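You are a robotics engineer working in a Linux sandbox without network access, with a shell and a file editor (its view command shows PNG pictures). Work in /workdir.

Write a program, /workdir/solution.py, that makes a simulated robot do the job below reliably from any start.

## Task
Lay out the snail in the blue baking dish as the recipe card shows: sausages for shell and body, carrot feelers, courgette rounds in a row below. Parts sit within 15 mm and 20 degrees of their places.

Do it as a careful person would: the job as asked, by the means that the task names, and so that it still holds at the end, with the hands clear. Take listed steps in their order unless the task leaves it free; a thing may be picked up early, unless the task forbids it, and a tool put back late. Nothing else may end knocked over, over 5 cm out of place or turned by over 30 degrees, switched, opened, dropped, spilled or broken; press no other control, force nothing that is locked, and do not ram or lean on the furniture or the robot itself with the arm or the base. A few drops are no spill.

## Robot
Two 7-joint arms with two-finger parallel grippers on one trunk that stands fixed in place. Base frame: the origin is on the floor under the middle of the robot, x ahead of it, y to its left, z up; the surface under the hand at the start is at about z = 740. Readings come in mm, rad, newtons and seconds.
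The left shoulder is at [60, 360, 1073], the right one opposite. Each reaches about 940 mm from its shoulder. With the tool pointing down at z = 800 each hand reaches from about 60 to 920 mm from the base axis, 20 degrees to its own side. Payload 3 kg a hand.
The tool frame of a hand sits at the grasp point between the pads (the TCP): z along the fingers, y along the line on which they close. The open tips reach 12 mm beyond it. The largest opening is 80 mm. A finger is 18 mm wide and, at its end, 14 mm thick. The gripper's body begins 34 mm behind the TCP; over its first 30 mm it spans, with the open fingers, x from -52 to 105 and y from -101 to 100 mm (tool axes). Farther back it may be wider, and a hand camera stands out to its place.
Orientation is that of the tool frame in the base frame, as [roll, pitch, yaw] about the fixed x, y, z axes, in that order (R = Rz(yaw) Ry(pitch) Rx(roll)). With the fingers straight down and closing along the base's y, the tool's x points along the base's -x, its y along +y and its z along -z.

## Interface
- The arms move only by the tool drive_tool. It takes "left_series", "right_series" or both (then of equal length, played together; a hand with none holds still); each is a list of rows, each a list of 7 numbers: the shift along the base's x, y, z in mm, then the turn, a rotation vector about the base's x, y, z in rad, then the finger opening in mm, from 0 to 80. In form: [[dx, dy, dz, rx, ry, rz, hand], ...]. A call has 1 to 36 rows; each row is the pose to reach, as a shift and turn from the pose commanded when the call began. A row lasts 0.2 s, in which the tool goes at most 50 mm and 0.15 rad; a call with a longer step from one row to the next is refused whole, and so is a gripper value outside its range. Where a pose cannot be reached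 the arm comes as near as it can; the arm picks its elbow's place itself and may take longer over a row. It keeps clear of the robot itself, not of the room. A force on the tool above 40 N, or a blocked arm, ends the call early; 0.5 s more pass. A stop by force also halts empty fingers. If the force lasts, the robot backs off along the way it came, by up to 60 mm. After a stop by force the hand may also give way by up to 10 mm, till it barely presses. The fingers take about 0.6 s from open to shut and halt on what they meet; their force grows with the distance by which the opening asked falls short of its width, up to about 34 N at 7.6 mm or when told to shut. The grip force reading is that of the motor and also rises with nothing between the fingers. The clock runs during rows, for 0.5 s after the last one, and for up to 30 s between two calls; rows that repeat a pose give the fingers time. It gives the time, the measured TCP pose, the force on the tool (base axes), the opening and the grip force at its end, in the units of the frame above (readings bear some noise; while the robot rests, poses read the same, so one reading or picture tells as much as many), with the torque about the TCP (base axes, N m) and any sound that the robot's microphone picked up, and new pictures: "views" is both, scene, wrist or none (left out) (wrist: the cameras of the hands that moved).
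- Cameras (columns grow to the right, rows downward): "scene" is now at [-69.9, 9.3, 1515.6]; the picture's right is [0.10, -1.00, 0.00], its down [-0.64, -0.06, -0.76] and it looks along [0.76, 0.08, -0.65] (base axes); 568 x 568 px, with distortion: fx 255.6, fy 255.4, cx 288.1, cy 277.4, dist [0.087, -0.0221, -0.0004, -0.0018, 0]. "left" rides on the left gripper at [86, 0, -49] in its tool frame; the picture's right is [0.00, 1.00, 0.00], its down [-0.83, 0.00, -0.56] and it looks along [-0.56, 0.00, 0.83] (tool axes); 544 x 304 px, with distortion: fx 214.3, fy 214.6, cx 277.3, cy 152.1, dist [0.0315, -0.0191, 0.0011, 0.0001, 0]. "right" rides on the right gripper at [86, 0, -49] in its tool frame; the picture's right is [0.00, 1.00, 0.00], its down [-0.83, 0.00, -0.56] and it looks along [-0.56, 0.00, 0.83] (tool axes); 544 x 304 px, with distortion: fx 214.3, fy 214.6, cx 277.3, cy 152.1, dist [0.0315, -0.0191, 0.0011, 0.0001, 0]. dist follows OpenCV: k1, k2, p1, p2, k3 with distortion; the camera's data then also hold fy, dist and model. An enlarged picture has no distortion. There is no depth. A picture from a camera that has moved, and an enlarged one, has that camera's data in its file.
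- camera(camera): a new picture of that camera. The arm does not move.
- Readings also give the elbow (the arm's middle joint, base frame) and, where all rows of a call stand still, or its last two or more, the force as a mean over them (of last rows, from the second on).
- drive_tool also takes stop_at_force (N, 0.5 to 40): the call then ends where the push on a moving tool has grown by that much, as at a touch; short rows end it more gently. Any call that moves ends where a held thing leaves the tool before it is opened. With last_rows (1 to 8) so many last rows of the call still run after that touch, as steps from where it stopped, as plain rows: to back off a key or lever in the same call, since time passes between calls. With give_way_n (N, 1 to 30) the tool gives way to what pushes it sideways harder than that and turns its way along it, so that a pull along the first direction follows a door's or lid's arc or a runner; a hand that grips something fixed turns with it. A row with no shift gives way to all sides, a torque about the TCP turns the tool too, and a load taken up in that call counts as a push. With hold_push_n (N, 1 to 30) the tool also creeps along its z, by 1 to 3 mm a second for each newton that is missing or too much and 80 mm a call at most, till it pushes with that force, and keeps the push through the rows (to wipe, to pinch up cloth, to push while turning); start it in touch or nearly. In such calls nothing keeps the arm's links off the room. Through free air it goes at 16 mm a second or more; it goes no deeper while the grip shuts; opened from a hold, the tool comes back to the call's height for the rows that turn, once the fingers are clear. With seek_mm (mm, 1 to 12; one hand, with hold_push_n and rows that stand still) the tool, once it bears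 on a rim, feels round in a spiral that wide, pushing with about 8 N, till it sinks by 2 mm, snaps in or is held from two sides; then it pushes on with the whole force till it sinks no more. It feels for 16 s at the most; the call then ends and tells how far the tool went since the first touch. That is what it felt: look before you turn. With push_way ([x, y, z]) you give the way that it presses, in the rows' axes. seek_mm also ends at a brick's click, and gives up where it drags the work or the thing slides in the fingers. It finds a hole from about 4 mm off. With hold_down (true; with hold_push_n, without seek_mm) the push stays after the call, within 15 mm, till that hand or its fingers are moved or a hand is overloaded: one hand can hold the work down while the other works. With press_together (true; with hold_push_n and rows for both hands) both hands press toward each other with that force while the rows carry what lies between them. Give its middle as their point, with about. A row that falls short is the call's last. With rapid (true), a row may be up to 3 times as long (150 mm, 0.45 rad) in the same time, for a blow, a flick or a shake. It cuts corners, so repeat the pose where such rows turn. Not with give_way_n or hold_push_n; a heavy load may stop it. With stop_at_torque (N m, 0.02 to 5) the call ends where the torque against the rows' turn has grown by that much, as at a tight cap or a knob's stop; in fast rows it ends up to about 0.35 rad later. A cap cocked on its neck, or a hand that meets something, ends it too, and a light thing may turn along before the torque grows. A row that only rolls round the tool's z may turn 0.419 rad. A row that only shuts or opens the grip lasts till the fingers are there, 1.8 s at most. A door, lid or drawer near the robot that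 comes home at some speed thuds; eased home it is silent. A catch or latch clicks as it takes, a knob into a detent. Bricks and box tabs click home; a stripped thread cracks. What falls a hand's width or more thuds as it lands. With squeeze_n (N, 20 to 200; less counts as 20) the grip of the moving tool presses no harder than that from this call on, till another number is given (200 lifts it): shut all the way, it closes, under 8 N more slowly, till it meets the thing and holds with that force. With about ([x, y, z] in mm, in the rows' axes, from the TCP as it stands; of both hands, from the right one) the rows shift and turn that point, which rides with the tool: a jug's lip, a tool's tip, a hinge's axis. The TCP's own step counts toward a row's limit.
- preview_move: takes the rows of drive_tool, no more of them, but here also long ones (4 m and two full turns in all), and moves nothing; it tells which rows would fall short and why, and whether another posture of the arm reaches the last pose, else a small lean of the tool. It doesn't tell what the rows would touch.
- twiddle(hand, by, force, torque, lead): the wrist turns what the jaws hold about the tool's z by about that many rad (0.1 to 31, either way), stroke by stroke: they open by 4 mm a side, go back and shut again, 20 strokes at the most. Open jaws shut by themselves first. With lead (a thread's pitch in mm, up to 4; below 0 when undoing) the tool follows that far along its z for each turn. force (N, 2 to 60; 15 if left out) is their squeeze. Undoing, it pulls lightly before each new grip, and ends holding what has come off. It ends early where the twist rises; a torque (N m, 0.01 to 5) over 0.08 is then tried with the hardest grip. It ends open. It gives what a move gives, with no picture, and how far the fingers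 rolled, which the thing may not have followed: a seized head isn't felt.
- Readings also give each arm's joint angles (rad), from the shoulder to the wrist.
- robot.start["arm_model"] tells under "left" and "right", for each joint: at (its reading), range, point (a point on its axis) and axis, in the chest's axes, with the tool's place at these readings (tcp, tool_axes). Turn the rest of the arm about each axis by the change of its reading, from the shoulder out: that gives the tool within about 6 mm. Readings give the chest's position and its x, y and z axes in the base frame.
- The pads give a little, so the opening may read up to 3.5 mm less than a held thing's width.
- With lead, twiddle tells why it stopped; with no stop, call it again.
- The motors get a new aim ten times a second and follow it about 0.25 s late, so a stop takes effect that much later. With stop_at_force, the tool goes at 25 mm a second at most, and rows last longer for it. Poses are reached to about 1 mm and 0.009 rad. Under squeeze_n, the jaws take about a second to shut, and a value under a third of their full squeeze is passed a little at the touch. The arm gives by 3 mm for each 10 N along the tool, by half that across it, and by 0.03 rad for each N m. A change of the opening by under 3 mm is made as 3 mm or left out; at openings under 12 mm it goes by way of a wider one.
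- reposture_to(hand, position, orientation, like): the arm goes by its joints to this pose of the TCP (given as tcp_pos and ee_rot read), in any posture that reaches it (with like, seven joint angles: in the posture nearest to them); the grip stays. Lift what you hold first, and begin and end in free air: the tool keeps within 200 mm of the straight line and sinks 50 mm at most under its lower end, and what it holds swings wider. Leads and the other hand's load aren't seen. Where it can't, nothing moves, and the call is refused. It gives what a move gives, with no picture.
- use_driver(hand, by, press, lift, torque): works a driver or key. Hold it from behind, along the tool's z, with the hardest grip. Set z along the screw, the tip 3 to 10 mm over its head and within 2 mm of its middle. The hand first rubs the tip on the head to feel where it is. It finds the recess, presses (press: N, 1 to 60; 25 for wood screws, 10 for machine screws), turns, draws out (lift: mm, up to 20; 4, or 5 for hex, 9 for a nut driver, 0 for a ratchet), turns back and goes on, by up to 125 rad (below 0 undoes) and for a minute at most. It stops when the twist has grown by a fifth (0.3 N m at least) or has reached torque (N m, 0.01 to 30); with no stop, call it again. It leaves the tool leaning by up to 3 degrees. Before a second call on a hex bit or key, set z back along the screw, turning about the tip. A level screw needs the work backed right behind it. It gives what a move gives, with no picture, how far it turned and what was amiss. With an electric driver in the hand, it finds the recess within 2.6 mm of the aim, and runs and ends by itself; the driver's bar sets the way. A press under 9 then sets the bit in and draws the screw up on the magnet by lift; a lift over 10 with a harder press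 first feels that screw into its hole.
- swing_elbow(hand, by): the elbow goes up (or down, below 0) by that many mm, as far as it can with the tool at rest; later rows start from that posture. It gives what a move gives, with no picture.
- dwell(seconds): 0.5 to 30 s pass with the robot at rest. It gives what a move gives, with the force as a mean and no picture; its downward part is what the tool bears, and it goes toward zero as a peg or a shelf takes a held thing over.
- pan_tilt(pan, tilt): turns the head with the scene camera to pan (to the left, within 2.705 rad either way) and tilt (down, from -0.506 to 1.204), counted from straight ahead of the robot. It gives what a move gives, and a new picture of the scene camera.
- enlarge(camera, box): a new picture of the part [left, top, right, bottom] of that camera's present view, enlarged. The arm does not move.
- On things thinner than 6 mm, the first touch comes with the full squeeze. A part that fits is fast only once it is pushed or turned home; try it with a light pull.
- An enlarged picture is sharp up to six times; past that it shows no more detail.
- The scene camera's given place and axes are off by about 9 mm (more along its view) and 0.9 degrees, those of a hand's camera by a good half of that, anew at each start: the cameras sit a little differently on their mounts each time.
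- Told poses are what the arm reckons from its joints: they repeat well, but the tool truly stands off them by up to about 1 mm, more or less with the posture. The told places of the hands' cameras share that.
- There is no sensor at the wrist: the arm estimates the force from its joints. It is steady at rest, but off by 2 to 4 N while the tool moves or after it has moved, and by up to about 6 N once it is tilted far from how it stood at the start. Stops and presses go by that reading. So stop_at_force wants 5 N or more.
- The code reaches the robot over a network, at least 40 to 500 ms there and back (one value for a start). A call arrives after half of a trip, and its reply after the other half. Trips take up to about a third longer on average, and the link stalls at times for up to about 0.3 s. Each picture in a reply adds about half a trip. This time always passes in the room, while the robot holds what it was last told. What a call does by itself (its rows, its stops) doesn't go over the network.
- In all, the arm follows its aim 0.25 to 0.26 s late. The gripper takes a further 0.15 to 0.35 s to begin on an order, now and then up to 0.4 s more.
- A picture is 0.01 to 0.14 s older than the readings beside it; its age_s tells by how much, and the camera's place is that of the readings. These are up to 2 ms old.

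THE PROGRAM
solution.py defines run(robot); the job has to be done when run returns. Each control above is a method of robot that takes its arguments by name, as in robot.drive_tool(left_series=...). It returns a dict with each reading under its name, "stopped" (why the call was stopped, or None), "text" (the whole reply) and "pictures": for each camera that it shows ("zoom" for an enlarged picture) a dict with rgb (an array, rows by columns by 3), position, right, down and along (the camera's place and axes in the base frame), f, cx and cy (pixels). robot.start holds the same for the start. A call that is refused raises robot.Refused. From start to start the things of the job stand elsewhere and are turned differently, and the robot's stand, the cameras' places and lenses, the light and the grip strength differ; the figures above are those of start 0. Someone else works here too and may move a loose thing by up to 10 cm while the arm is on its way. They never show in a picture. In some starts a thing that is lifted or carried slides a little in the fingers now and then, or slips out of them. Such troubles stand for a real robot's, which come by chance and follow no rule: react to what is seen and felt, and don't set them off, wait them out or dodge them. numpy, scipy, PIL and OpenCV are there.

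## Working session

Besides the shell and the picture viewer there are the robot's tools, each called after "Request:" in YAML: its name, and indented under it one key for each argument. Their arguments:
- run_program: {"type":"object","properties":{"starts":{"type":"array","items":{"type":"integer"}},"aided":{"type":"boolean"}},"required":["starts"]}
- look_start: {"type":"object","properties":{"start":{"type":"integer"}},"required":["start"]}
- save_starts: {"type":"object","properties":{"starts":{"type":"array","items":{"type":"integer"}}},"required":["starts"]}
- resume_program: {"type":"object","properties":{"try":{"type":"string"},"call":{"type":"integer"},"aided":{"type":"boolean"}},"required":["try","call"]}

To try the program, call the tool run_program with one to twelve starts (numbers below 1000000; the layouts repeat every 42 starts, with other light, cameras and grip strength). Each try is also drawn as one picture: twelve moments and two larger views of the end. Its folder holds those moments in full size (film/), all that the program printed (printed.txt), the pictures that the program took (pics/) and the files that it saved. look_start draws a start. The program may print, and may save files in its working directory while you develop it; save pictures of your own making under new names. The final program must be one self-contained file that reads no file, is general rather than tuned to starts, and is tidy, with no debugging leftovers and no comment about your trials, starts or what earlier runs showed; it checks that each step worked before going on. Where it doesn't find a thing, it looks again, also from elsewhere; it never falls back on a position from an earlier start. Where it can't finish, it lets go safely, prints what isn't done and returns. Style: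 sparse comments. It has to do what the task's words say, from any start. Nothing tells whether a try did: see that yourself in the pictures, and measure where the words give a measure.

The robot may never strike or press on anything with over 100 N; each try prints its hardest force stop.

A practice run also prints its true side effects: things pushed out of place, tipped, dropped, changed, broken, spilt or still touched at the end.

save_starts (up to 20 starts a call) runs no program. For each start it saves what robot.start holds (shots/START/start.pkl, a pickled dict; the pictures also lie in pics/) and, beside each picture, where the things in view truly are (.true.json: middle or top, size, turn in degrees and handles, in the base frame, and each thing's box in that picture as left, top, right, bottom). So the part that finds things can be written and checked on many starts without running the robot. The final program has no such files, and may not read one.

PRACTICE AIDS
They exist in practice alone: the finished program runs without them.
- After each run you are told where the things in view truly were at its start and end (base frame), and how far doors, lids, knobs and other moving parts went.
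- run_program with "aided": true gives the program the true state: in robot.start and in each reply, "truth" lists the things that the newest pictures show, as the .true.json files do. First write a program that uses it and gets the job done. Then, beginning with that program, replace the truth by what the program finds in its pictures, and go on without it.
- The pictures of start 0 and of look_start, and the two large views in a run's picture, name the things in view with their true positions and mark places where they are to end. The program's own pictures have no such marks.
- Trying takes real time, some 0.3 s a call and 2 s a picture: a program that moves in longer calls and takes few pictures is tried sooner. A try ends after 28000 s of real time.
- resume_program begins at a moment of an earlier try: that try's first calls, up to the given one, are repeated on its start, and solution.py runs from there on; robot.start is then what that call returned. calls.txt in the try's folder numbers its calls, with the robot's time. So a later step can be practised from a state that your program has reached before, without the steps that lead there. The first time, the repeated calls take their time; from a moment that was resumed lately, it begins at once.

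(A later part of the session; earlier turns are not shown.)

Request:
run_program:
  starts: [336,337,338,339,340,341,342,343,344,345,346,347]

```text
start 336: the program ran to its end; ended at 537 s after 184 calls; force stops 0; side effects: none; picture: runs/071_start336/film.png
truly, at the start (base frame, mm): tight curled sausage middle [489.0, 475.0, 753.0], turned 84.0 degrees; horseshoe sausage middle [740.0, 325.0, 761.0], turned 0.0 degrees; short curved sausage middle [467.0, 315.0, 753.0], turned 172.0 degrees; short curved sausage middle [795.0, 480.0, 761.0], turned 120.0 degrees; long curved sausage middle [720.0, 453.0, 761.0], turned -104.0 degrees; long curved sausage middle [554.0, 397.0, 761.0], turned 28.0 degrees; straight sausage middle [549.0, -256.0, 761.0], turned -130.0 degrees; straight sausage middle [740.0, -322.0, 761.0], turned 0.0 degrees; carrot stick middle [698.0, -373.0, 754.0], turned 127.0 degrees; carrot stick middle [837.0, -218.0, 758.0], turned 41.0 degrees; courgette round middle [773.0, -173.0, 759.0], turned -42.0 degrees; courgette round middle [634.0, -295.0, 759.0], turned 100.0 degrees; courgette round middle [678.0, -170.0, 759.0], turned 95.0 degrees; courgette round middle [828.0, -332.0, 759.0], turned 49.0 degrees; courgette round middle [605.0, -175.0, 759.0], turned 110.0 degrees; courgette round middle [603.0, -372.0, 754.0], turned -147.0 degrees
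truly, at the end (base frame, mm): tight curled sausage middle [701.0, 92.0, 767.0], turned 178.0 degrees; horseshoe sausage middle [688.0, 134.0, 767.0], turned 1.0 degrees; short curved sausage middle [666.0, 67.0, 767.0], turned 136.0 degrees; short curved sausage middle [745.0, 72.0, 767.0], turned -135.0 degrees; long curved sausage middle [738.0, 159.0, 767.0], turned -44.0 degrees; long curved sausage middle [639.0, 160.0, 767.0], turned 45.0 degrees; straight sausage middle [618.0, 56.0, 767.0], turned -90.0 degrees; straight sausage middle [658.0, -17.0, 767.0], turned -22.0 degrees; carrot stick middle [731.0, -67.0, 764.0], turned 140.0 degrees; carrot stick middle [741.0, -16.0, 764.0], turned 18.0 degrees; courgette round middle [577.0, 69.0, 765.0], turned 48.0 degrees; courgette round middle [575.0, 121.0, 765.0], turned 30.0 degrees; courgette round middle [578.0, -30.0, 765.0], turned -153.0 degrees; courgette round middle [576.0, 219.0, 765.0], turned 138.0 degrees; courgette round middle [575.0, -81.0, 765.0], turned -146.0 degrees; courgette round middle [576.0, 168.0, 765.0], turned 71.0 degrees
Trouble: the fingers didn't shut on the tight.
Every part of the snail is in its place.

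start 337: the program ran to its end; ended at 1091 s after 337 calls; force stops 0; side effects: none; picture: runs/071_start337/film.png
truly, at the start (base frame, mm): tight curled sausage middle [532.0, 265.0, 752.0], turned 86.0 degrees; horseshoe sausage middle [877.0, 540.0, 761.0], turned -136.0 degrees; short curved sausage middle [545.0, 379.0, 760.0], turned 24.0 degrees; short curved sausage middle [715.0, 433.0, 761.0], turned 86.0 degrees; long curved sausage middle [736.0, 556.0, 759.0], turned 101.0 degrees; long curved sausage middle [591.0, 503.0, 761.0], turned 69.0 degrees; straight sausage middle [514.0, -194.0, 749.0], turned -72.0 degrees; straight sausage middle [790.0, -272.0, 761.0], turned 0.0 degrees; carrot stick middle [901.0, -190.0, 755.0], turned 31.0 degrees; carrot stick middle [703.0, -322.0, 746.0], turned -170.0 degrees; courgette round middle [784.0, -107.0, 759.0], turned -13.0 degrees; courgette round middle [879.0, -268.0, 759.0], turned 147.0 degrees; courgette round middle [720.0, -125.0, 759.0], turned 10.0 degrees; courgette round middle [772.0, -205.0, 759.0], turned 0.0 degrees; courgette round middle [516.0, -89.0, 747.0], turned -38.0 degrees; courgette round middle [657.0, -216.0, 759.0], turned 160.0 degrees
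truly, at the end (base frame, mm): tight curled sausage middle [750.0, 144.0, 767.0], turned 179.0 degrees; horseshoe sausage middle [737.0, 185.0, 767.0], turned 2.0 degrees; short curved sausage middle [717.0, 118.0, 767.0], turned 136.0 degrees; short curved sausage middle [793.0, 122.0, 767.0], turned -134.0 degrees; long curved sausage middle [787.0, 210.0, 767.0], turned -45.0 degrees; long curved sausage middle [688.0, 210.0, 767.0], turned 45.0 degrees; straight sausage middle [666.0, 106.0, 767.0], turned -90.0 degrees; straight sausage middle [708.0, 35.0, 767.0], turned -22.0 degrees; carrot stick middle [791.0, 34.0, 764.0], turned 18.0 degrees; carrot stick middle [783.0, -18.0, 764.0], turned 140.0 degrees; courgette round middle [627.0, 121.0, 765.0], turned 99.0 degrees; courgette round middle [625.0, 269.0, 765.0], turned -161.0 degrees; courgette round middle [622.0, 72.0, 765.0], turned 72.0 degrees; courgette round middle [626.0, 225.0, 765.0], turned 78.0 degrees; courgette round middle [627.0, 19.0, 765.0], turned 167.0 degrees; courgette round middle [626.0, 170.0, 765.0], turned 90.0 degrees
Trouble: something seems to have moved.
Trouble: something seems to have moved.
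Trouble: something seems to have moved.
Trouble: something seems to have moved.
Every part of the snail is in its place.

start 338: the program ran to its end; ended at 728 s after 238 calls; force stops 0; side effects: none; picture: runs/071_start338/film.png
truly, at the start (base frame, mm): tight curled sausage middle [472.0, 236.0, 749.0], turned -47.0 degrees; horseshoe sausage middle [708.0, 317.0, 761.0], turned -4.0 degrees; short curved sausage middle [628.0, 498.0, 761.0], turned -125.0 degrees; short curved sausage middle [807.0, 458.0, 761.0], turned 24.0 degrees; long curved sausage middle [714.0, 418.0, 761.0], turned -112.0 degrees; long curved sausage middle [449.0, 329.0, 749.0], turned 98.0 degrees; straight sausage middle [572.0, -304.0, 761.0], turned -168.0 degrees; straight sausage middle [716.0, -375.0, 757.0], turned 129.0 degrees; carrot stick middle [800.0, -172.0, 758.0], turned -90.0 degrees; carrot stick middle [830.0, -337.0, 758.0], turned 8.0 degrees; courgette round middle [757.0, -277.0, 759.0], turned -104.0 degrees; courgette round middle [856.0, -206.0, 753.0], turned 147.0 degrees; courgette round middle [848.0, -294.0, 755.0], turned -91.0 degrees; courgette round middle [698.0, -261.0, 759.0], turned 120.0 degrees; courgette round middle [622.0, -162.0, 759.0], turned 22.0 degrees; courgette round middle [605.0, -247.0, 759.0], turned 160.0 degrees
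truly, at the end (base frame, mm): tight curled sausage middle [706.0, 92.0, 767.0], turned -179.0 degrees; horseshoe sausage middle [689.0, 135.0, 767.0], turned 5.0 degrees; short curved sausage middle [666.0, 73.0, 767.0], turned 133.0 degrees; short curved sausage middle [747.0, 72.0, 767.0], turned -133.0 degrees; long curved sausage middle [739.0, 161.0, 767.0], turned -46.0 degrees; long curved sausage middle [640.0, 158.0, 767.0], turned 45.0 degrees; straight sausage middle [620.0, 57.0, 767.0], turned -89.0 degrees; straight sausage middle [659.0, -15.0, 767.0], turned 159.0 degrees; carrot stick middle [743.0, -15.0, 764.0], turned 19.0 degrees; carrot stick middle [732.0, -65.0, 764.0], turned -40.0 degrees; courgette round middle [573.0, 123.0, 765.0], turned -178.0 degrees; courgette round middle [578.0, 172.0, 765.0], turned -1.0 degrees; courgette round middle [575.0, 220.0, 765.0], turned 9.0 degrees; courgette round middle [578.0, 70.0, 765.0], turned 23.0 degrees; courgette round middle [575.0, -79.0, 765.0], turned 143.0 degrees; courgette round middle [577.0, 21.0, 765.0], turned 157.0 degrees
Every part of the snail is in its place.

start 339: the program ran to its end; ended at 601 s after 201 calls; force stops 0; side effects: none; picture: runs/071_start339/film.png
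truly, at the start (base frame, mm): tight curled sausage middle [625.0, 376.0, 761.0], turned -155.0 degrees; horseshoe sausage middle [757.0, 353.0, 761.0], turned 178.0 degrees; short curved sausage middle [593.0, 476.0, 761.0], turned -3.0 degrees; short curved sausage middle [805.0, 549.0, 761.0], turned -167.0 degrees; long curved sausage middle [750.0, 464.0, 761.0], turned -165.0 degrees; long curved sausage middle [488.0, 419.0, 755.0], turned -93.0 degrees; straight sausage middle [516.0, -242.0, 761.0], turned -161.0 degrees; straight sausage middle [755.0, -307.0, 761.0], turned -56.0 degrees; carrot stick middle [853.0, -175.0, 753.0], turned -116.0 degrees; carrot stick middle [704.0, -122.0, 758.0], turned -143.0 degrees; courgette round middle [766.0, -131.0, 759.0], turned -153.0 degrees; courgette round middle [735.0, -197.0, 759.0], turned -40.0 degrees; courgette round middle [852.0, -243.0, 754.0], turned -99.0 degrees; courgette round middle [662.0, -286.0, 759.0], turned 155.0 degrees; courgette round middle [473.0, -149.0, 747.0], turned 35.0 degrees; courgette round middle [477.0, -65.0, 747.0], turned -100.0 degrees
truly, at the end (base frame, mm): tight curled sausage middle [704.0, 144.0, 767.0], turned -180.0 degrees; horseshoe sausage middle [688.0, 185.0, 767.0], turned -1.0 degrees; short curved sausage middle [741.0, 120.0, 767.0], turned -135.0 degrees; short curved sausage middle [668.0, 120.0, 767.0], turned 136.0 degrees; long curved sausage middle [737.0, 209.0, 767.0], turned -45.0 degrees; long curved sausage middle [638.0, 210.0, 767.0], turned 45.0 degrees; straight sausage middle [617.0, 105.0, 767.0], turned -89.0 degrees; straight sausage middle [658.0, 33.0, 767.0], turned 158.0 degrees; carrot stick middle [731.0, -17.0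, 764.0], turned 140.0 degrees; carrot stick middle [741.0, 34.0, 764.0], turned -162.0 degrees; courgette round middle [578.0, 120.0, 765.0], turned -70.0 degrees; courgette round middle [577.0, 170.0, 765.0], turned -47.0 degrees; courgette round middle [574.0, 270.0, 765.0], turned 131.0 degrees; courgette round middle [576.0, 220.0, 765.0], turned -121.0 degrees; courgette round middle [573.0, 72.0, 765.0], turned 170.0 degrees; courgette round middle [577.0, 20.0, 765.0], turned 123.0 degrees
Trouble: something seems to have moved.
Every part of the snail is in its place.

start 340: the program ran to its end; ended at 746 s after 210 calls; force stops 0; side effects: none; picture: runs/071_start340/film.png
truly, at the start (base frame, mm): tight curled sausage middle [567.0, 501.0, 761.0], turned 75.0 degrees; horseshoe sausage middle [790.0, 425.0, 761.0], turned 0.0 degrees; short curved sausage middle [665.0, 435.0, 761.0], turned -32.0 degrees; short curved sausage middle [775.0, 597.0, 761.0], turned 84.0 degrees; long curved sausage middle [800.0, 502.0, 761.0], turned 0.0 degrees; long curved sausage middle [668.0, 583.0, 761.0], turned -178.0 degrees; straight sausage middle [504.0, -128.0, 749.0], turned -109.0 degrees; straight sausage middle [807.0, -254.0, 761.0], turned -149.0 degrees; carrot stick middle [911.0, -231.0, 746.0], turned 77.0 degrees; carrot stick middle [886.0, -122.0, 758.0], turned -109.0 degrees; courgette round middle [819.0, -80.0, 759.0], turned -20.0 degrees; courgette round middle [822.0, -171.0, 759.0], turned -148.0 degrees; courgette round middle [720.0, -75.0, 759.0], turned 10.0 degrees; courgette round middle [709.0, -256.0, 759.0], turned 94.0 degrees; courgette round middle [655.0, -75.0, 759.0], turned 110.0 degrees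; courgette round middle [664.0, -134.0, 759.0], turned -18.0 degrees
truly, at the end (base frame, mm): tight curled sausage middle [752.0, 192.0, 767.0], turned 177.0 degrees; horseshoe sausage middle [739.0, 235.0, 767.0], turned 0.0 degrees; short curved sausage middle [796.0, 173.0, 767.0], turned -134.0 degrees; short curved sausage middle [712.0, 173.0, 767.0], turned 134.0 degrees; long curved sausage middle [786.0, 260.0, 767.0], turned -46.0 degrees; long curved sausage middle [692.0, 261.0, 767.0], turned 45.0 degrees; straight sausage middle [671.0, 156.0, 767.0], turned -90.0 degrees; straight sausage middle [709.0, 83.0, 767.0], turned -22.0 degrees; carrot stick middle [783.0, 33.0, 764.0], turned 140.0 degrees; carrot stick middle [792.0, 84.0, 764.0], turned -162.0 degrees; courgette round middle [629.0, 224.0, 765.0], turned -43.0 degrees; courgette round middle [627.0, 270.0, 765.0], turned -150.0 degrees; courgette round middle [628.0, 120.0, 765.0], turned 31.0 degrees; courgette round middle [625.0, 321.0, 765.0], turned 18.0 degrees; courgette round middle [625.0, 19.0, 765.0], turned -136.0 degrees; courgette round middle [628.0, 170.0, 765.0], turned -19.0 degrees
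Every part of the snail is in its place.

start 341: the program ran to its end; ended at 653 s after 220 calls; force stops 0; side effects: none; picture: runs/071_start341/film.png
truly, at the start (base frame, mm): tight curled sausage middle [508.0, 505.0, 761.0], turned 94.0 degrees; horseshoe sausage middle [740.0, 375.0, 761.0], turned 0.0 degrees; short curved sausage middle [472.0, 319.0, 753.0], turned -164.0 degrees; short curved sausage middle [673.0, 445.0, 761.0], turned 3.0 degrees; long curved sausage middle [835.0, 398.0, 761.0], turned 106.0 degrees; long curved sausage middle [587.0, 562.0, 754.0], turned 5.0 degrees; straight sausage middle [541.0, -165.0, 761.0], turned -88.0 degrees; straight sausage middle [740.0, -272.0, 761.0], turned 0.0 degrees; carrot stick middle [794.0, -333.0, 746.0], turned -158.0 degrees; carrot stick middle [856.0, -277.0, 754.0], turned 151.0 degrees; courgette round middle [672.0, -322.0, 754.0], turned -75.0 degrees; courgette round middle [824.0, -193.0, 759.0], turned -111.0 degrees; courgette round middle [670.0, -125.0, 759.0], turned 10.0 degrees; courgette round middle [700.0, -227.0, 759.0], turned -105.0 degrees; courgette round middle [588.0, -104.0, 759.0], turned -178.0 degrees; courgette round middle [454.0, -144.0, 747.0], turned 9.0 degrees
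truly, at the end (base frame, mm): tight curled sausage middle [705.0, 142.0, 767.0], turned 179.0 degrees; horseshoe sausage middle [688.0, 184.0, 767.0], turned 1.0 degrees; short curved sausage middle [666.0, 122.0, 767.0], turned 135.0 degrees; short curved sausage middle [746.0, 120.0, 767.0], turned -133.0 degrees; long curved sausage middle [737.0, 208.0, 767.0], turned -45.0 degrees; long curved sausage middle [638.0, 209.0, 767.0], turned 45.0 degrees; straight sausage middle [620.0, 108.0, 767.0], turned -90.0 degrees; straight sausage middle [658.0, 35.0, 767.0], turned -22.0 degrees; carrot stick middle [732.0, -18.0, 764.0], turned -40.0 degrees; carrot stick middle [744.0, 34.0, 764.0], turned -162.0 degrees; courgette round middle [576.0, 269.0, 765.0], turned -37.0 degrees; courgette round middle [578.0, 219.0, 765.0], turned -23.0 degrees; courgette round middle [578.0, 70.0, 765.0], turned 126.0 degrees; courgette round middle [578.0, 170.0, 765.0], turned -16.0 degrees; courgette round middle [576.0, -30.0, 765.0], turned -48.0 degrees; courgette round middle [576.0, 122.0, 765.0], turned 145.0 degrees
Every part of the snail is in its place.

start 342: the program ran to its end; ended at 628 s after 191 calls; force stops 0; side effects: none; picture: runs/071_start342/film.png
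truly, at the start (base frame, mm): tight curled sausage middle [481.0, 199.0, 754.0], turned 171.0 degrees; horseshoe sausage middle [799.0, 225.0, 761.0], turned 9.0 degrees; short curved sausage middle [465.0, 138.0, 749.0], turned -114.0 degrees; short curved sausage middle [710.0, 362.0, 761.0], turned 26.0 degrees; long curved sausage middle [750.0, 302.0, 761.0], turned 0.0 degrees; long curved sausage middle [533.0, 300.0, 761.0], turned 154.0 degrees; straight sausage middle [556.0, -443.0, 761.0], turned 50.0 degrees; straight sausage middle [798.0, -426.0, 761.0], turned 147.0 degrees; carrot stick middle [800.0, -272.0, 758.0], turned -90.0 degrees; carrot stick middle [833.0, -353.0, 758.0], turned 58.0 degrees; courgette round middle [637.0, -370.0, 759.0], turned -44.0 degrees; courgette round middle [735.0, -347.0, 759.0], turned -40.0 degrees; courgette round middle [659.0, -264.0, 759.0], turned 44.0 degrees; courgette round middle [654.0, -468.0, 755.0], turned -1.0 degrees; courgette round middle [488.0, -184.0, 754.0], turned 159.0 degrees; courgette round middle [472.0, -245.0, 747.0], turned 66.0 degrees
truly, at the end (base frame, mm): tight curled sausage middle [703.0, -2.0, 767.0], turned 177.0 degrees; horseshoe sausage middle [688.0, 34.0, 767.0], turned -1.0 degrees; short curved sausage middle [739.0, -28.0, 767.0], turned -135.0 degrees; short curved sausage middle [667.0, -27.0, 767.0], turned 135.0 degrees; long curved sausage middle [738.0, 59.0, 767.0], turned -45.0 degrees; long curved sausage middle [637.0, 59.0, 767.0], turned 46.0 degrees; straight sausage middle [619.0, -43.0, 767.0], turned 90.0 degrees; straight sausage middle [657.0, -116.0, 767.0], turned -22.0 degrees; carrot stick middle [741.0, -116.0, 764.0], turned -162.0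 degrees; carrot stick middle [731.0, -168.0, 764.0], turned 140.0 degrees; courgette round middle [576.0, 19.0, 765.0], turned 176.0 degrees; courgette round middle [576.0, 69.0, 765.0], turned -43.0 degrees; courgette round middle [577.0, -30.0, 765.0], turned -161.0 degrees; courgette round middle [574.0, 119.0, 765.0], turned -152.0 degrees; courgette round middle [577.0, -131.0, 765.0], turned 118.0 degrees; courgette round middle [577.0, -80.0, 765.0], turned -67.0 degrees
Trouble: the fingers didn't shut on the tight.
Every part of the snail is in its place.

start 343: the program ran to its end; ended at 926 s after 256 calls; force stops 0; side effects: none; picture: runs/071_start343/film.png
truly, at the start (base frame, mm): tight curled sausage middle [530.0, 510.0, 752.0], turned 69.0 degrees; horseshoe sausage middle [775.0, 444.0, 761.0], turned -160.0 degrees; short curved sausage middle [651.0, 516.0, 761.0], turned 136.0 degrees; short curved sausage middle [730.0, 561.0, 761.0], turned -102.0 degrees; long curved sausage middle [908.0, 494.0, 749.0], turned -88.0 degrees; long curved sausage middle [515.0, 404.0, 749.0], turned -111.0 degrees; straight sausage middle [577.0, -204.0, 761.0], turned -109.0 degrees; straight sausage middle [863.0, -251.0, 761.0], turned 1.0 degrees; carrot stick middle [850.0, -72.0, 758.0], turned -90.0 degrees; carrot stick middle [897.0, -92.0, 756.0], turned 164.0 degrees; courgette round middle [785.0, -75.0, 759.0], turned -90.0 degrees; courgette round middle [791.0, -173.0, 759.0], turned 62.0 degrees; courgette round middle [705.0, -141.0, 759.0], turned 81.0 degrees; courgette round middle [781.0, -268.0, 755.0], turned -105.0 degrees; courgette round middle [543.0, 108.0, 756.0], turned -88.0 degrees; courgette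 round middle [514.0, -24.0, 747.0], turned 2.0 degrees
truly, at the end (base frame, mm): tight curled sausage middle [756.0, 194.0, 767.0], turned 180.0 degrees; horseshoe sausage middle [739.0, 233.0, 767.0], turned -1.0 degrees; short curved sausage middle [795.0, 169.0, 767.0], turned -136.0 degrees; short curved sausage middle [717.0, 170.0, 767.0], turned 135.0 degrees; long curved sausage middle [690.0, 259.0, 767.0], turned 46.0 degrees; long curved sausage middle [788.0, 259.0, 767.0], turned -45.0 degrees; straight sausage middle [668.0, 155.0, 767.0], turned -90.0 degrees; straight sausage middle [708.0, 80.0, 767.0], turned -22.0 degrees; carrot stick middle [792.0, 83.0, 764.0], turned -162.0 degrees; carrot stick middle [782.0, 32.0, 764.0], turned -40.0 degrees; courgette round middle [625.0, 169.0, 765.0], turned -17.0 degrees; courgette round middle [626.0, 269.0, 765.0], turned -144.0 degrees; courgette round middle [626.0, 220.0, 765.0], turned -17.0 degrees; courgette round middle [625.0, 320.0, 765.0], turned -122.0 degrees; courgette round middle [626.0, 69.0, 765.0], turned -67.0 degrees; courgette round middle [623.0, 121.0, 765.0], turned -26.0 degrees
Trouble: something seems to have moved.
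Trouble: something seems to have moved.
Every part of the snail is in its place.

start 344: the program ran to its end; ended at 615 s after 208 calls; force stops 0; side effects: none; picture: runs/071_start344/film.png
truly, at the start (base frame, mm): tight curled sausage middle [534.0, 450.0, 761.0], turned -135.0 degrees; horseshoe sausage middle [737.0, 477.0, 761.0], turned -77.0 degrees; short curved sausage middle [446.0, 327.0, 749.0], turned -161.0 degrees; short curved sausage middle [633.0, 522.0, 761.0], turned 25.0 degrees; long curved sausage middle [853.0, 516.0, 757.0], turned 107.0 degrees; long curved sausage middle [614.0, 616.0, 754.0], turned -4.0 degrees; straight sausage middle [533.0, -202.0, 761.0], turned 91.0 degrees; straight sausage middle [714.0, -234.0, 761.0], turned 110.0 degrees; carrot stick middle [810.0, -144.0, 758.0], turned -35.0 degrees; carrot stick middle [837.0, -68.0, 758.0], turned -113.0 degrees; courgette round middle [650.0, -209.0, 759.0], turned -62.0 degrees; courgette round middle [793.0, -248.0, 759.0], turned -42.0 degrees; courgette round middle [737.0, -148.0, 759.0], turned -19.0 degrees; courgette round middle [730.0, -60.0, 759.0], turned -33.0 degrees; courgette round middle [459.0, -3.0, 747.0], turned -93.0 degrees; courgette round middle [465.0, -85.0, 747.0], turned 7.0 degrees
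truly, at the end (base frame, mm): tight curled sausage middle [704.0, 193.0, 767.0], turned -179.0 degrees; horseshoe sausage middle [687.0, 235.0, 767.0], turned 0.0 degrees; short curved sausage middle [744.0, 171.0, 767.0], turned -134.0 degrees; short curved sausage middle [666.0, 169.0, 767.0], turned 133.0 degrees; long curved sausage middle [737.0, 257.0, 767.0], turned -45.0 degrees; long curved sausage middle [638.0, 261.0, 767.0], turned 44.0 degrees; straight sausage middle [618.0, 155.0, 767.0], turned 90.0 degrees; straight sausage middle [657.0, 83.0, 767.0], turned -22.0 degrees; carrot stick middle [742.0, 83.0, 764.0], turned 18.0 degrees; carrot stick middle [731.0, 32.0, 764.0], turned 140.0 degrees; courgette round middle [573.0, 270.0, 765.0], turned -180.0 degrees; courgette round middle [574.0, 320.0, 765.0], turned -96.0 degrees; courgette round middle [574.0, 221.0, 765.0], turned 105.0 degrees; courgette round middle [577.0, 169.0, 765.0], turned 76.0 degrees; courgette round middle [575.0, 19.0, 765.0], turned 133.0 degrees; courgette round middle [573.0, 121.0, 765.0], turned -26.0 degrees
Every part of the snail is in its place.

start 345: the program ran to its end; ended at 617 s after 190 calls; force stops 0; side effects: none; picture: runs/071_start345/film.png
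truly, at the start (base frame, mm): tight curled sausage middle [464.0, 222.0, 749.0], turned 174.0 degrees; horseshoe sausage middle [740.0, 275.0, 761.0], turned 0.0 degrees; short curved sausage middle [523.0, 322.0, 761.0], turned 66.0 degrees; short curved sausage middle [821.0, 427.0, 761.0], turned -45.0 degrees; long curved sausage middle [698.0, 340.0, 761.0], turned 167.0 degrees; long curved sausage middle [591.0, 463.0, 759.0], turned 101.0 degrees; straight sausage middle [570.0, -403.0, 761.0], turned -45.0 degrees; straight sausage middle [773.0, -404.0, 761.0], turned 115.0 degrees; carrot stick middle [800.0, -222.0, 758.0], turned -90.0 degrees; carrot stick middle [865.0, -379.0, 746.0], turned -115.0 degrees; courgette round middle [852.0, -240.0, 754.0], turned -176.0 degrees; courgette round middle [678.0, -220.0, 759.0], turned 125.0 degrees; courgette round middle [674.0, -294.0, 759.0], turned 175.0 degrees; courgette round middle [849.0, -317.0, 755.0], turned -95.0 degrees; courgette round middle [581.0, -240.0, 759.0], turned -2.0 degrees; courgette round middle [605.0, -297.0, 759.0], turned 160.0 degrees
truly, at the end (base frame, mm): tight curled sausage middle [701.0, 43.0, 767.0], turned 178.0 degrees; horseshoe sausage middle [688.0, 84.0, 767.0], turned 2.0 degrees; short curved sausage middle [744.0, 21.0, 767.0], turned -134.0 degrees; short curved sausage middle [668.0, 19.0, 767.0], turned 134.0 degrees; long curved sausage middle [739.0, 109.0, 767.0], turned -45.0 degrees; long curved sausage middle [641.0, 109.0, 767.0], turned 44.0 degrees; straight sausage middle [621.0, 7.0, 767.0], turned -90.0 degrees; straight sausage middle [659.0, -65.0, 767.0], turned -22.0 degrees; carrot stick middle [742.0, -66.0, 764.0], turned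 -162.0 degrees; carrot stick middle [733.0, -119.0, 764.0], turned 140.0 degrees; courgette round middle [575.0, 123.0, 765.0], turned -45.0 degrees; courgette round middle [579.0, -30.0, 765.0], turned -82.0 degrees; courgette round middle [578.0, 69.0, 765.0], turned -110.0 degrees; courgette round middle [578.0, 170.0, 765.0], turned -100.0 degrees; courgette round middle [578.0, -80.0, 765.0], turned -46.0 degrees; courgette round middle [574.0, 22.0, 765.0], turned 119.0 degrees
Every part of the snail is in its place.

start 346: the program ran to its end; ended at 614 s after 188 calls; force stops 0; side effects: none; picture: runs/071_start346/film.png
truly, at the start (base frame, mm): tight curled sausage middle [561.0, 268.0, 761.0], turned 36.0 degrees; horseshoe sausage middle [702.0, 295.0, 761.0], turned 44.0 degrees; short curved sausage middle [583.0, 415.0, 761.0], turned 108.0 degrees; short curved sausage middle [888.0, 447.0, 761.0], turned -67.0 degrees; long curved sausage middle [801.0, 432.0, 761.0], turned 81.0 degrees; long curved sausage middle [671.0, 429.0, 761.0], turned -59.0 degrees; straight sausage middle [559.0, -327.0, 761.0], turned 171.0 degrees; straight sausage middle [768.0, -419.0, 759.0], turned 111.0 degrees; carrot stick middle [839.0, -365.0, 758.0], turned -93.0 degrees; carrot stick middle [901.0, -338.0, 755.0], turned -168.0 degrees; courgette round middle [785.0, -225.0, 759.0], turned -90.0 degrees; courgette round middle [755.0, -293.0, 759.0], turned 8.0 degrees; courgette round middle [690.0, -386.0, 759.0], turned -21.0 degrees; courgette round middle [862.0, -237.0, 759.0], turned 128.0 degrees; courgette round middle [516.0, -178.0, 747.0], turned -91.0 degrees; courgette round middle [655.0, -297.0, 759.0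], turned 160.0 degrees
truly, at the end (base frame, mm): tight curled sausage middle [748.0, 41.0, 767.0], turned 180.0 degrees; horseshoe sausage middle [738.0, 83.0, 767.0], turned -2.0 degrees; short curved sausage middle [791.0, 19.0, 767.0], turned -136.0 degrees; short curved sausage middle [716.0, 16.0, 767.0], turned 136.0 degrees; long curved sausage middle [787.0, 107.0, 767.0], turned -46.0 degrees; long curved sausage middle [690.0, 108.0, 767.0], turned 46.0 degrees; straight sausage middle [667.0, 6.0, 767.0], turned 90.0 degrees; straight sausage middle [709.0, -67.0, 767.0], turned 158.0 degrees; carrot stick middle [791.0, -67.0, 764.0], turned -162.0 degrees; carrot stick middle [780.0, -117.0, 764.0], turned -40.0 degrees; courgette round middle [627.0, -31.0, 765.0], turned 9.0 degrees; courgette round middle [627.0, 70.0, 765.0], turned 77.0 degrees; courgette round middle [624.0, 170.0, 765.0], turned -26.0 degrees; courgette round middle [624.0, 120.0, 765.0], turned -141.0 degrees; courgette round middle [624.0, -131.0, 765.0], turned 149.0 degrees; courgette round middle [623.0, 22.0, 765.0], turned 78.0 degrees
Every part of the snail is in its place.

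start 347: the program ran to its end; ended at 585 s after 203 calls; force stops 0; side effects: none; picture: runs/071_start347/film.png
truly, at the start (base frame, mm): tight curled sausage middle [536.0, 410.0, 749.0], turned -81.0 degrees; horseshoe sausage middle [736.0, 362.0, 761.0], turned -28.0 degrees; short curved sausage middle [676.0, 449.0, 761.0], turned 25.0 degrees; long curved sausage middle [886.0, 419.0, 760.0], turned -2.0 degrees; long curved sausage middle [505.0, 269.0, 749.0], turned 138.0 degrees; straight sausage middle [577.0, -364.0, 760.0], turned -62.0 degrees; straight sausage middle [717.0, -370.0, 759.0], turned 130.0 degrees; carrot stick middle [872.0, -341.0, 758.0], turned -56.0 degrees; carrot stick middle [796.0, -185.0, 758.0], turned 8.0 degrees; courgette round middle [900.0, -227.0, 755.0], turned -13.0 degrees; courgette round middle [785.0, -247.0, 759.0], turned -40.0 degrees; courgette round middle [710.0, -277.0, 759.0], turned -96.0 degrees; courgette round middle [799.0, -313.0, 759.0], turned -13.0 degrees; courgette round middle [520.0, -71.0, 747.0], turned 27.0 degrees; courgette round middle [655.0, -247.0, 759.0], turned 160.0 degrees; courgette round middle [658.0, -185.0, 759.0], turned 1.0 degrees
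truly, at the end (base frame, mm): tight curled sausage middle [755.0, 94.0, 767.0], turned -180.0 degrees; horseshoe sausage middle [738.0, 135.0, 767.0], turned 1.0 degrees; short curved sausage middle [792.0, 70.0, 767.0], turned -134.0 degrees; short curved sausage middle [718.0, 71.0, 767.0], turned 134.0 degrees; long curved sausage middle [788.0, 160.0, 767.0], turned -45.0 degrees; long curved sausage middle [688.0, 160.0, 767.0], turned 46.0 degrees; straight sausage middle [707.0, -16.0, 767.0], turned 158.0 degrees; straight sausage middle [668.0, 58.0, 767.0], turned -90.0 degrees; carrot stick middle [781.0, -67.0, 764.0], turned -40.0 degrees; carrot stick middle [792.0, -16.0, 764.0], turned 18.0 degrees; courgette round middle [624.0, 220.0, 765.0], turned -61.0 degrees; courgette round middle [627.0, 70.0, 765.0], turned -139.0 degrees; courgette round middle [623.0, 122.0, 765.0], turned 34.0 degrees; courgette round middle [627.0, 173.0, 765.0], turned 161.0 degrees; courgette round middle [625.0, -79.0, 765.0], turned -93.0 degrees; courgette round middle [623.0, 22.0, 765.0], turned -63.0 degrees
Every part of the snail is in its place.
```

```bash
cd /workdir && ls && cat final.sh build.sh && wc -l src/*.py && cp -r src tmp/src_071
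```

```text
__pycache__
base1.py
build.sh
cal1.py
collect1.py
d1.py
d2.py
dishes.pkl
dishfit.py
dist.py
ed.py
exp1.py
exp2.py
exp3.py
final.sh
lib.py
m2.py
m3.py
mkprobe.py
mont.py
pics
pics.py
plan.py
pv.py
replay.py
rf.py
rl.py
runs
shots
solution.py
src
start0
stats.py
t_37.py
t_37b.py
t_37c.py
t_41.py
t_86.py
t_86b.py
t_86c.py
t_86d.py
t_a.py
t_b.py
t_c.py
t_cal.py
t_cal2.py
t_calls.py
t_clear.py
t_clr.py
t_col.py
t_coll.py
t_cov.py
t_d.py
t_d2.py
t_dg.py
t_dish.py
t_down.py
t_dr2.py
t_drag.py
t_e.py
t_end.py
t_f.py
t_f2.py
t_flip.py
t_flip2.py
t_g.py
t_grip.py
t_held.py
t_held2.py
t_held3.py
t_held4.py
t_held5.py
t_ho.py
t_light.py
t_nudge.py
t_pale0.py
t_pale1.py
t_pale2.py
t_pale3.py
t_pale4.py
t_pale5.py
t_pale6.py
t_perc.py
t_plan.py
t_reg.py
t_roll.py
t_shape.py
t_shape2.py
t_sing.py
t_sing2.py
t_spot.py
t_tip.py
t_x.py
t_y.py
tmp
util.py
v1.py
v2.py
v3.py
v4.py
v5.py
vis.py
#!/bin/sh
cat src/[a-e]_*.py | grep -v -E 'debug\(|^ *_d = ' > ${1:-solution.py}
python -m py_compile ${1:-solution.py}
#!/bin/sh
cat src/[a-d]_*.py > lib.py
cat src/[a-e]_*.py src/z_dev.py > solution.py
python -m pyflakes solution.py 2>/dev/null; python -c "import solution"
  367 src/a_geom.py
  464 src/b_vision.py
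  165 src/c_arm.py
   17 src/collect.py
  258 src/d_plan.py
  517 src/e_job.py
   54 src/z_dev.py
 1842 total
```

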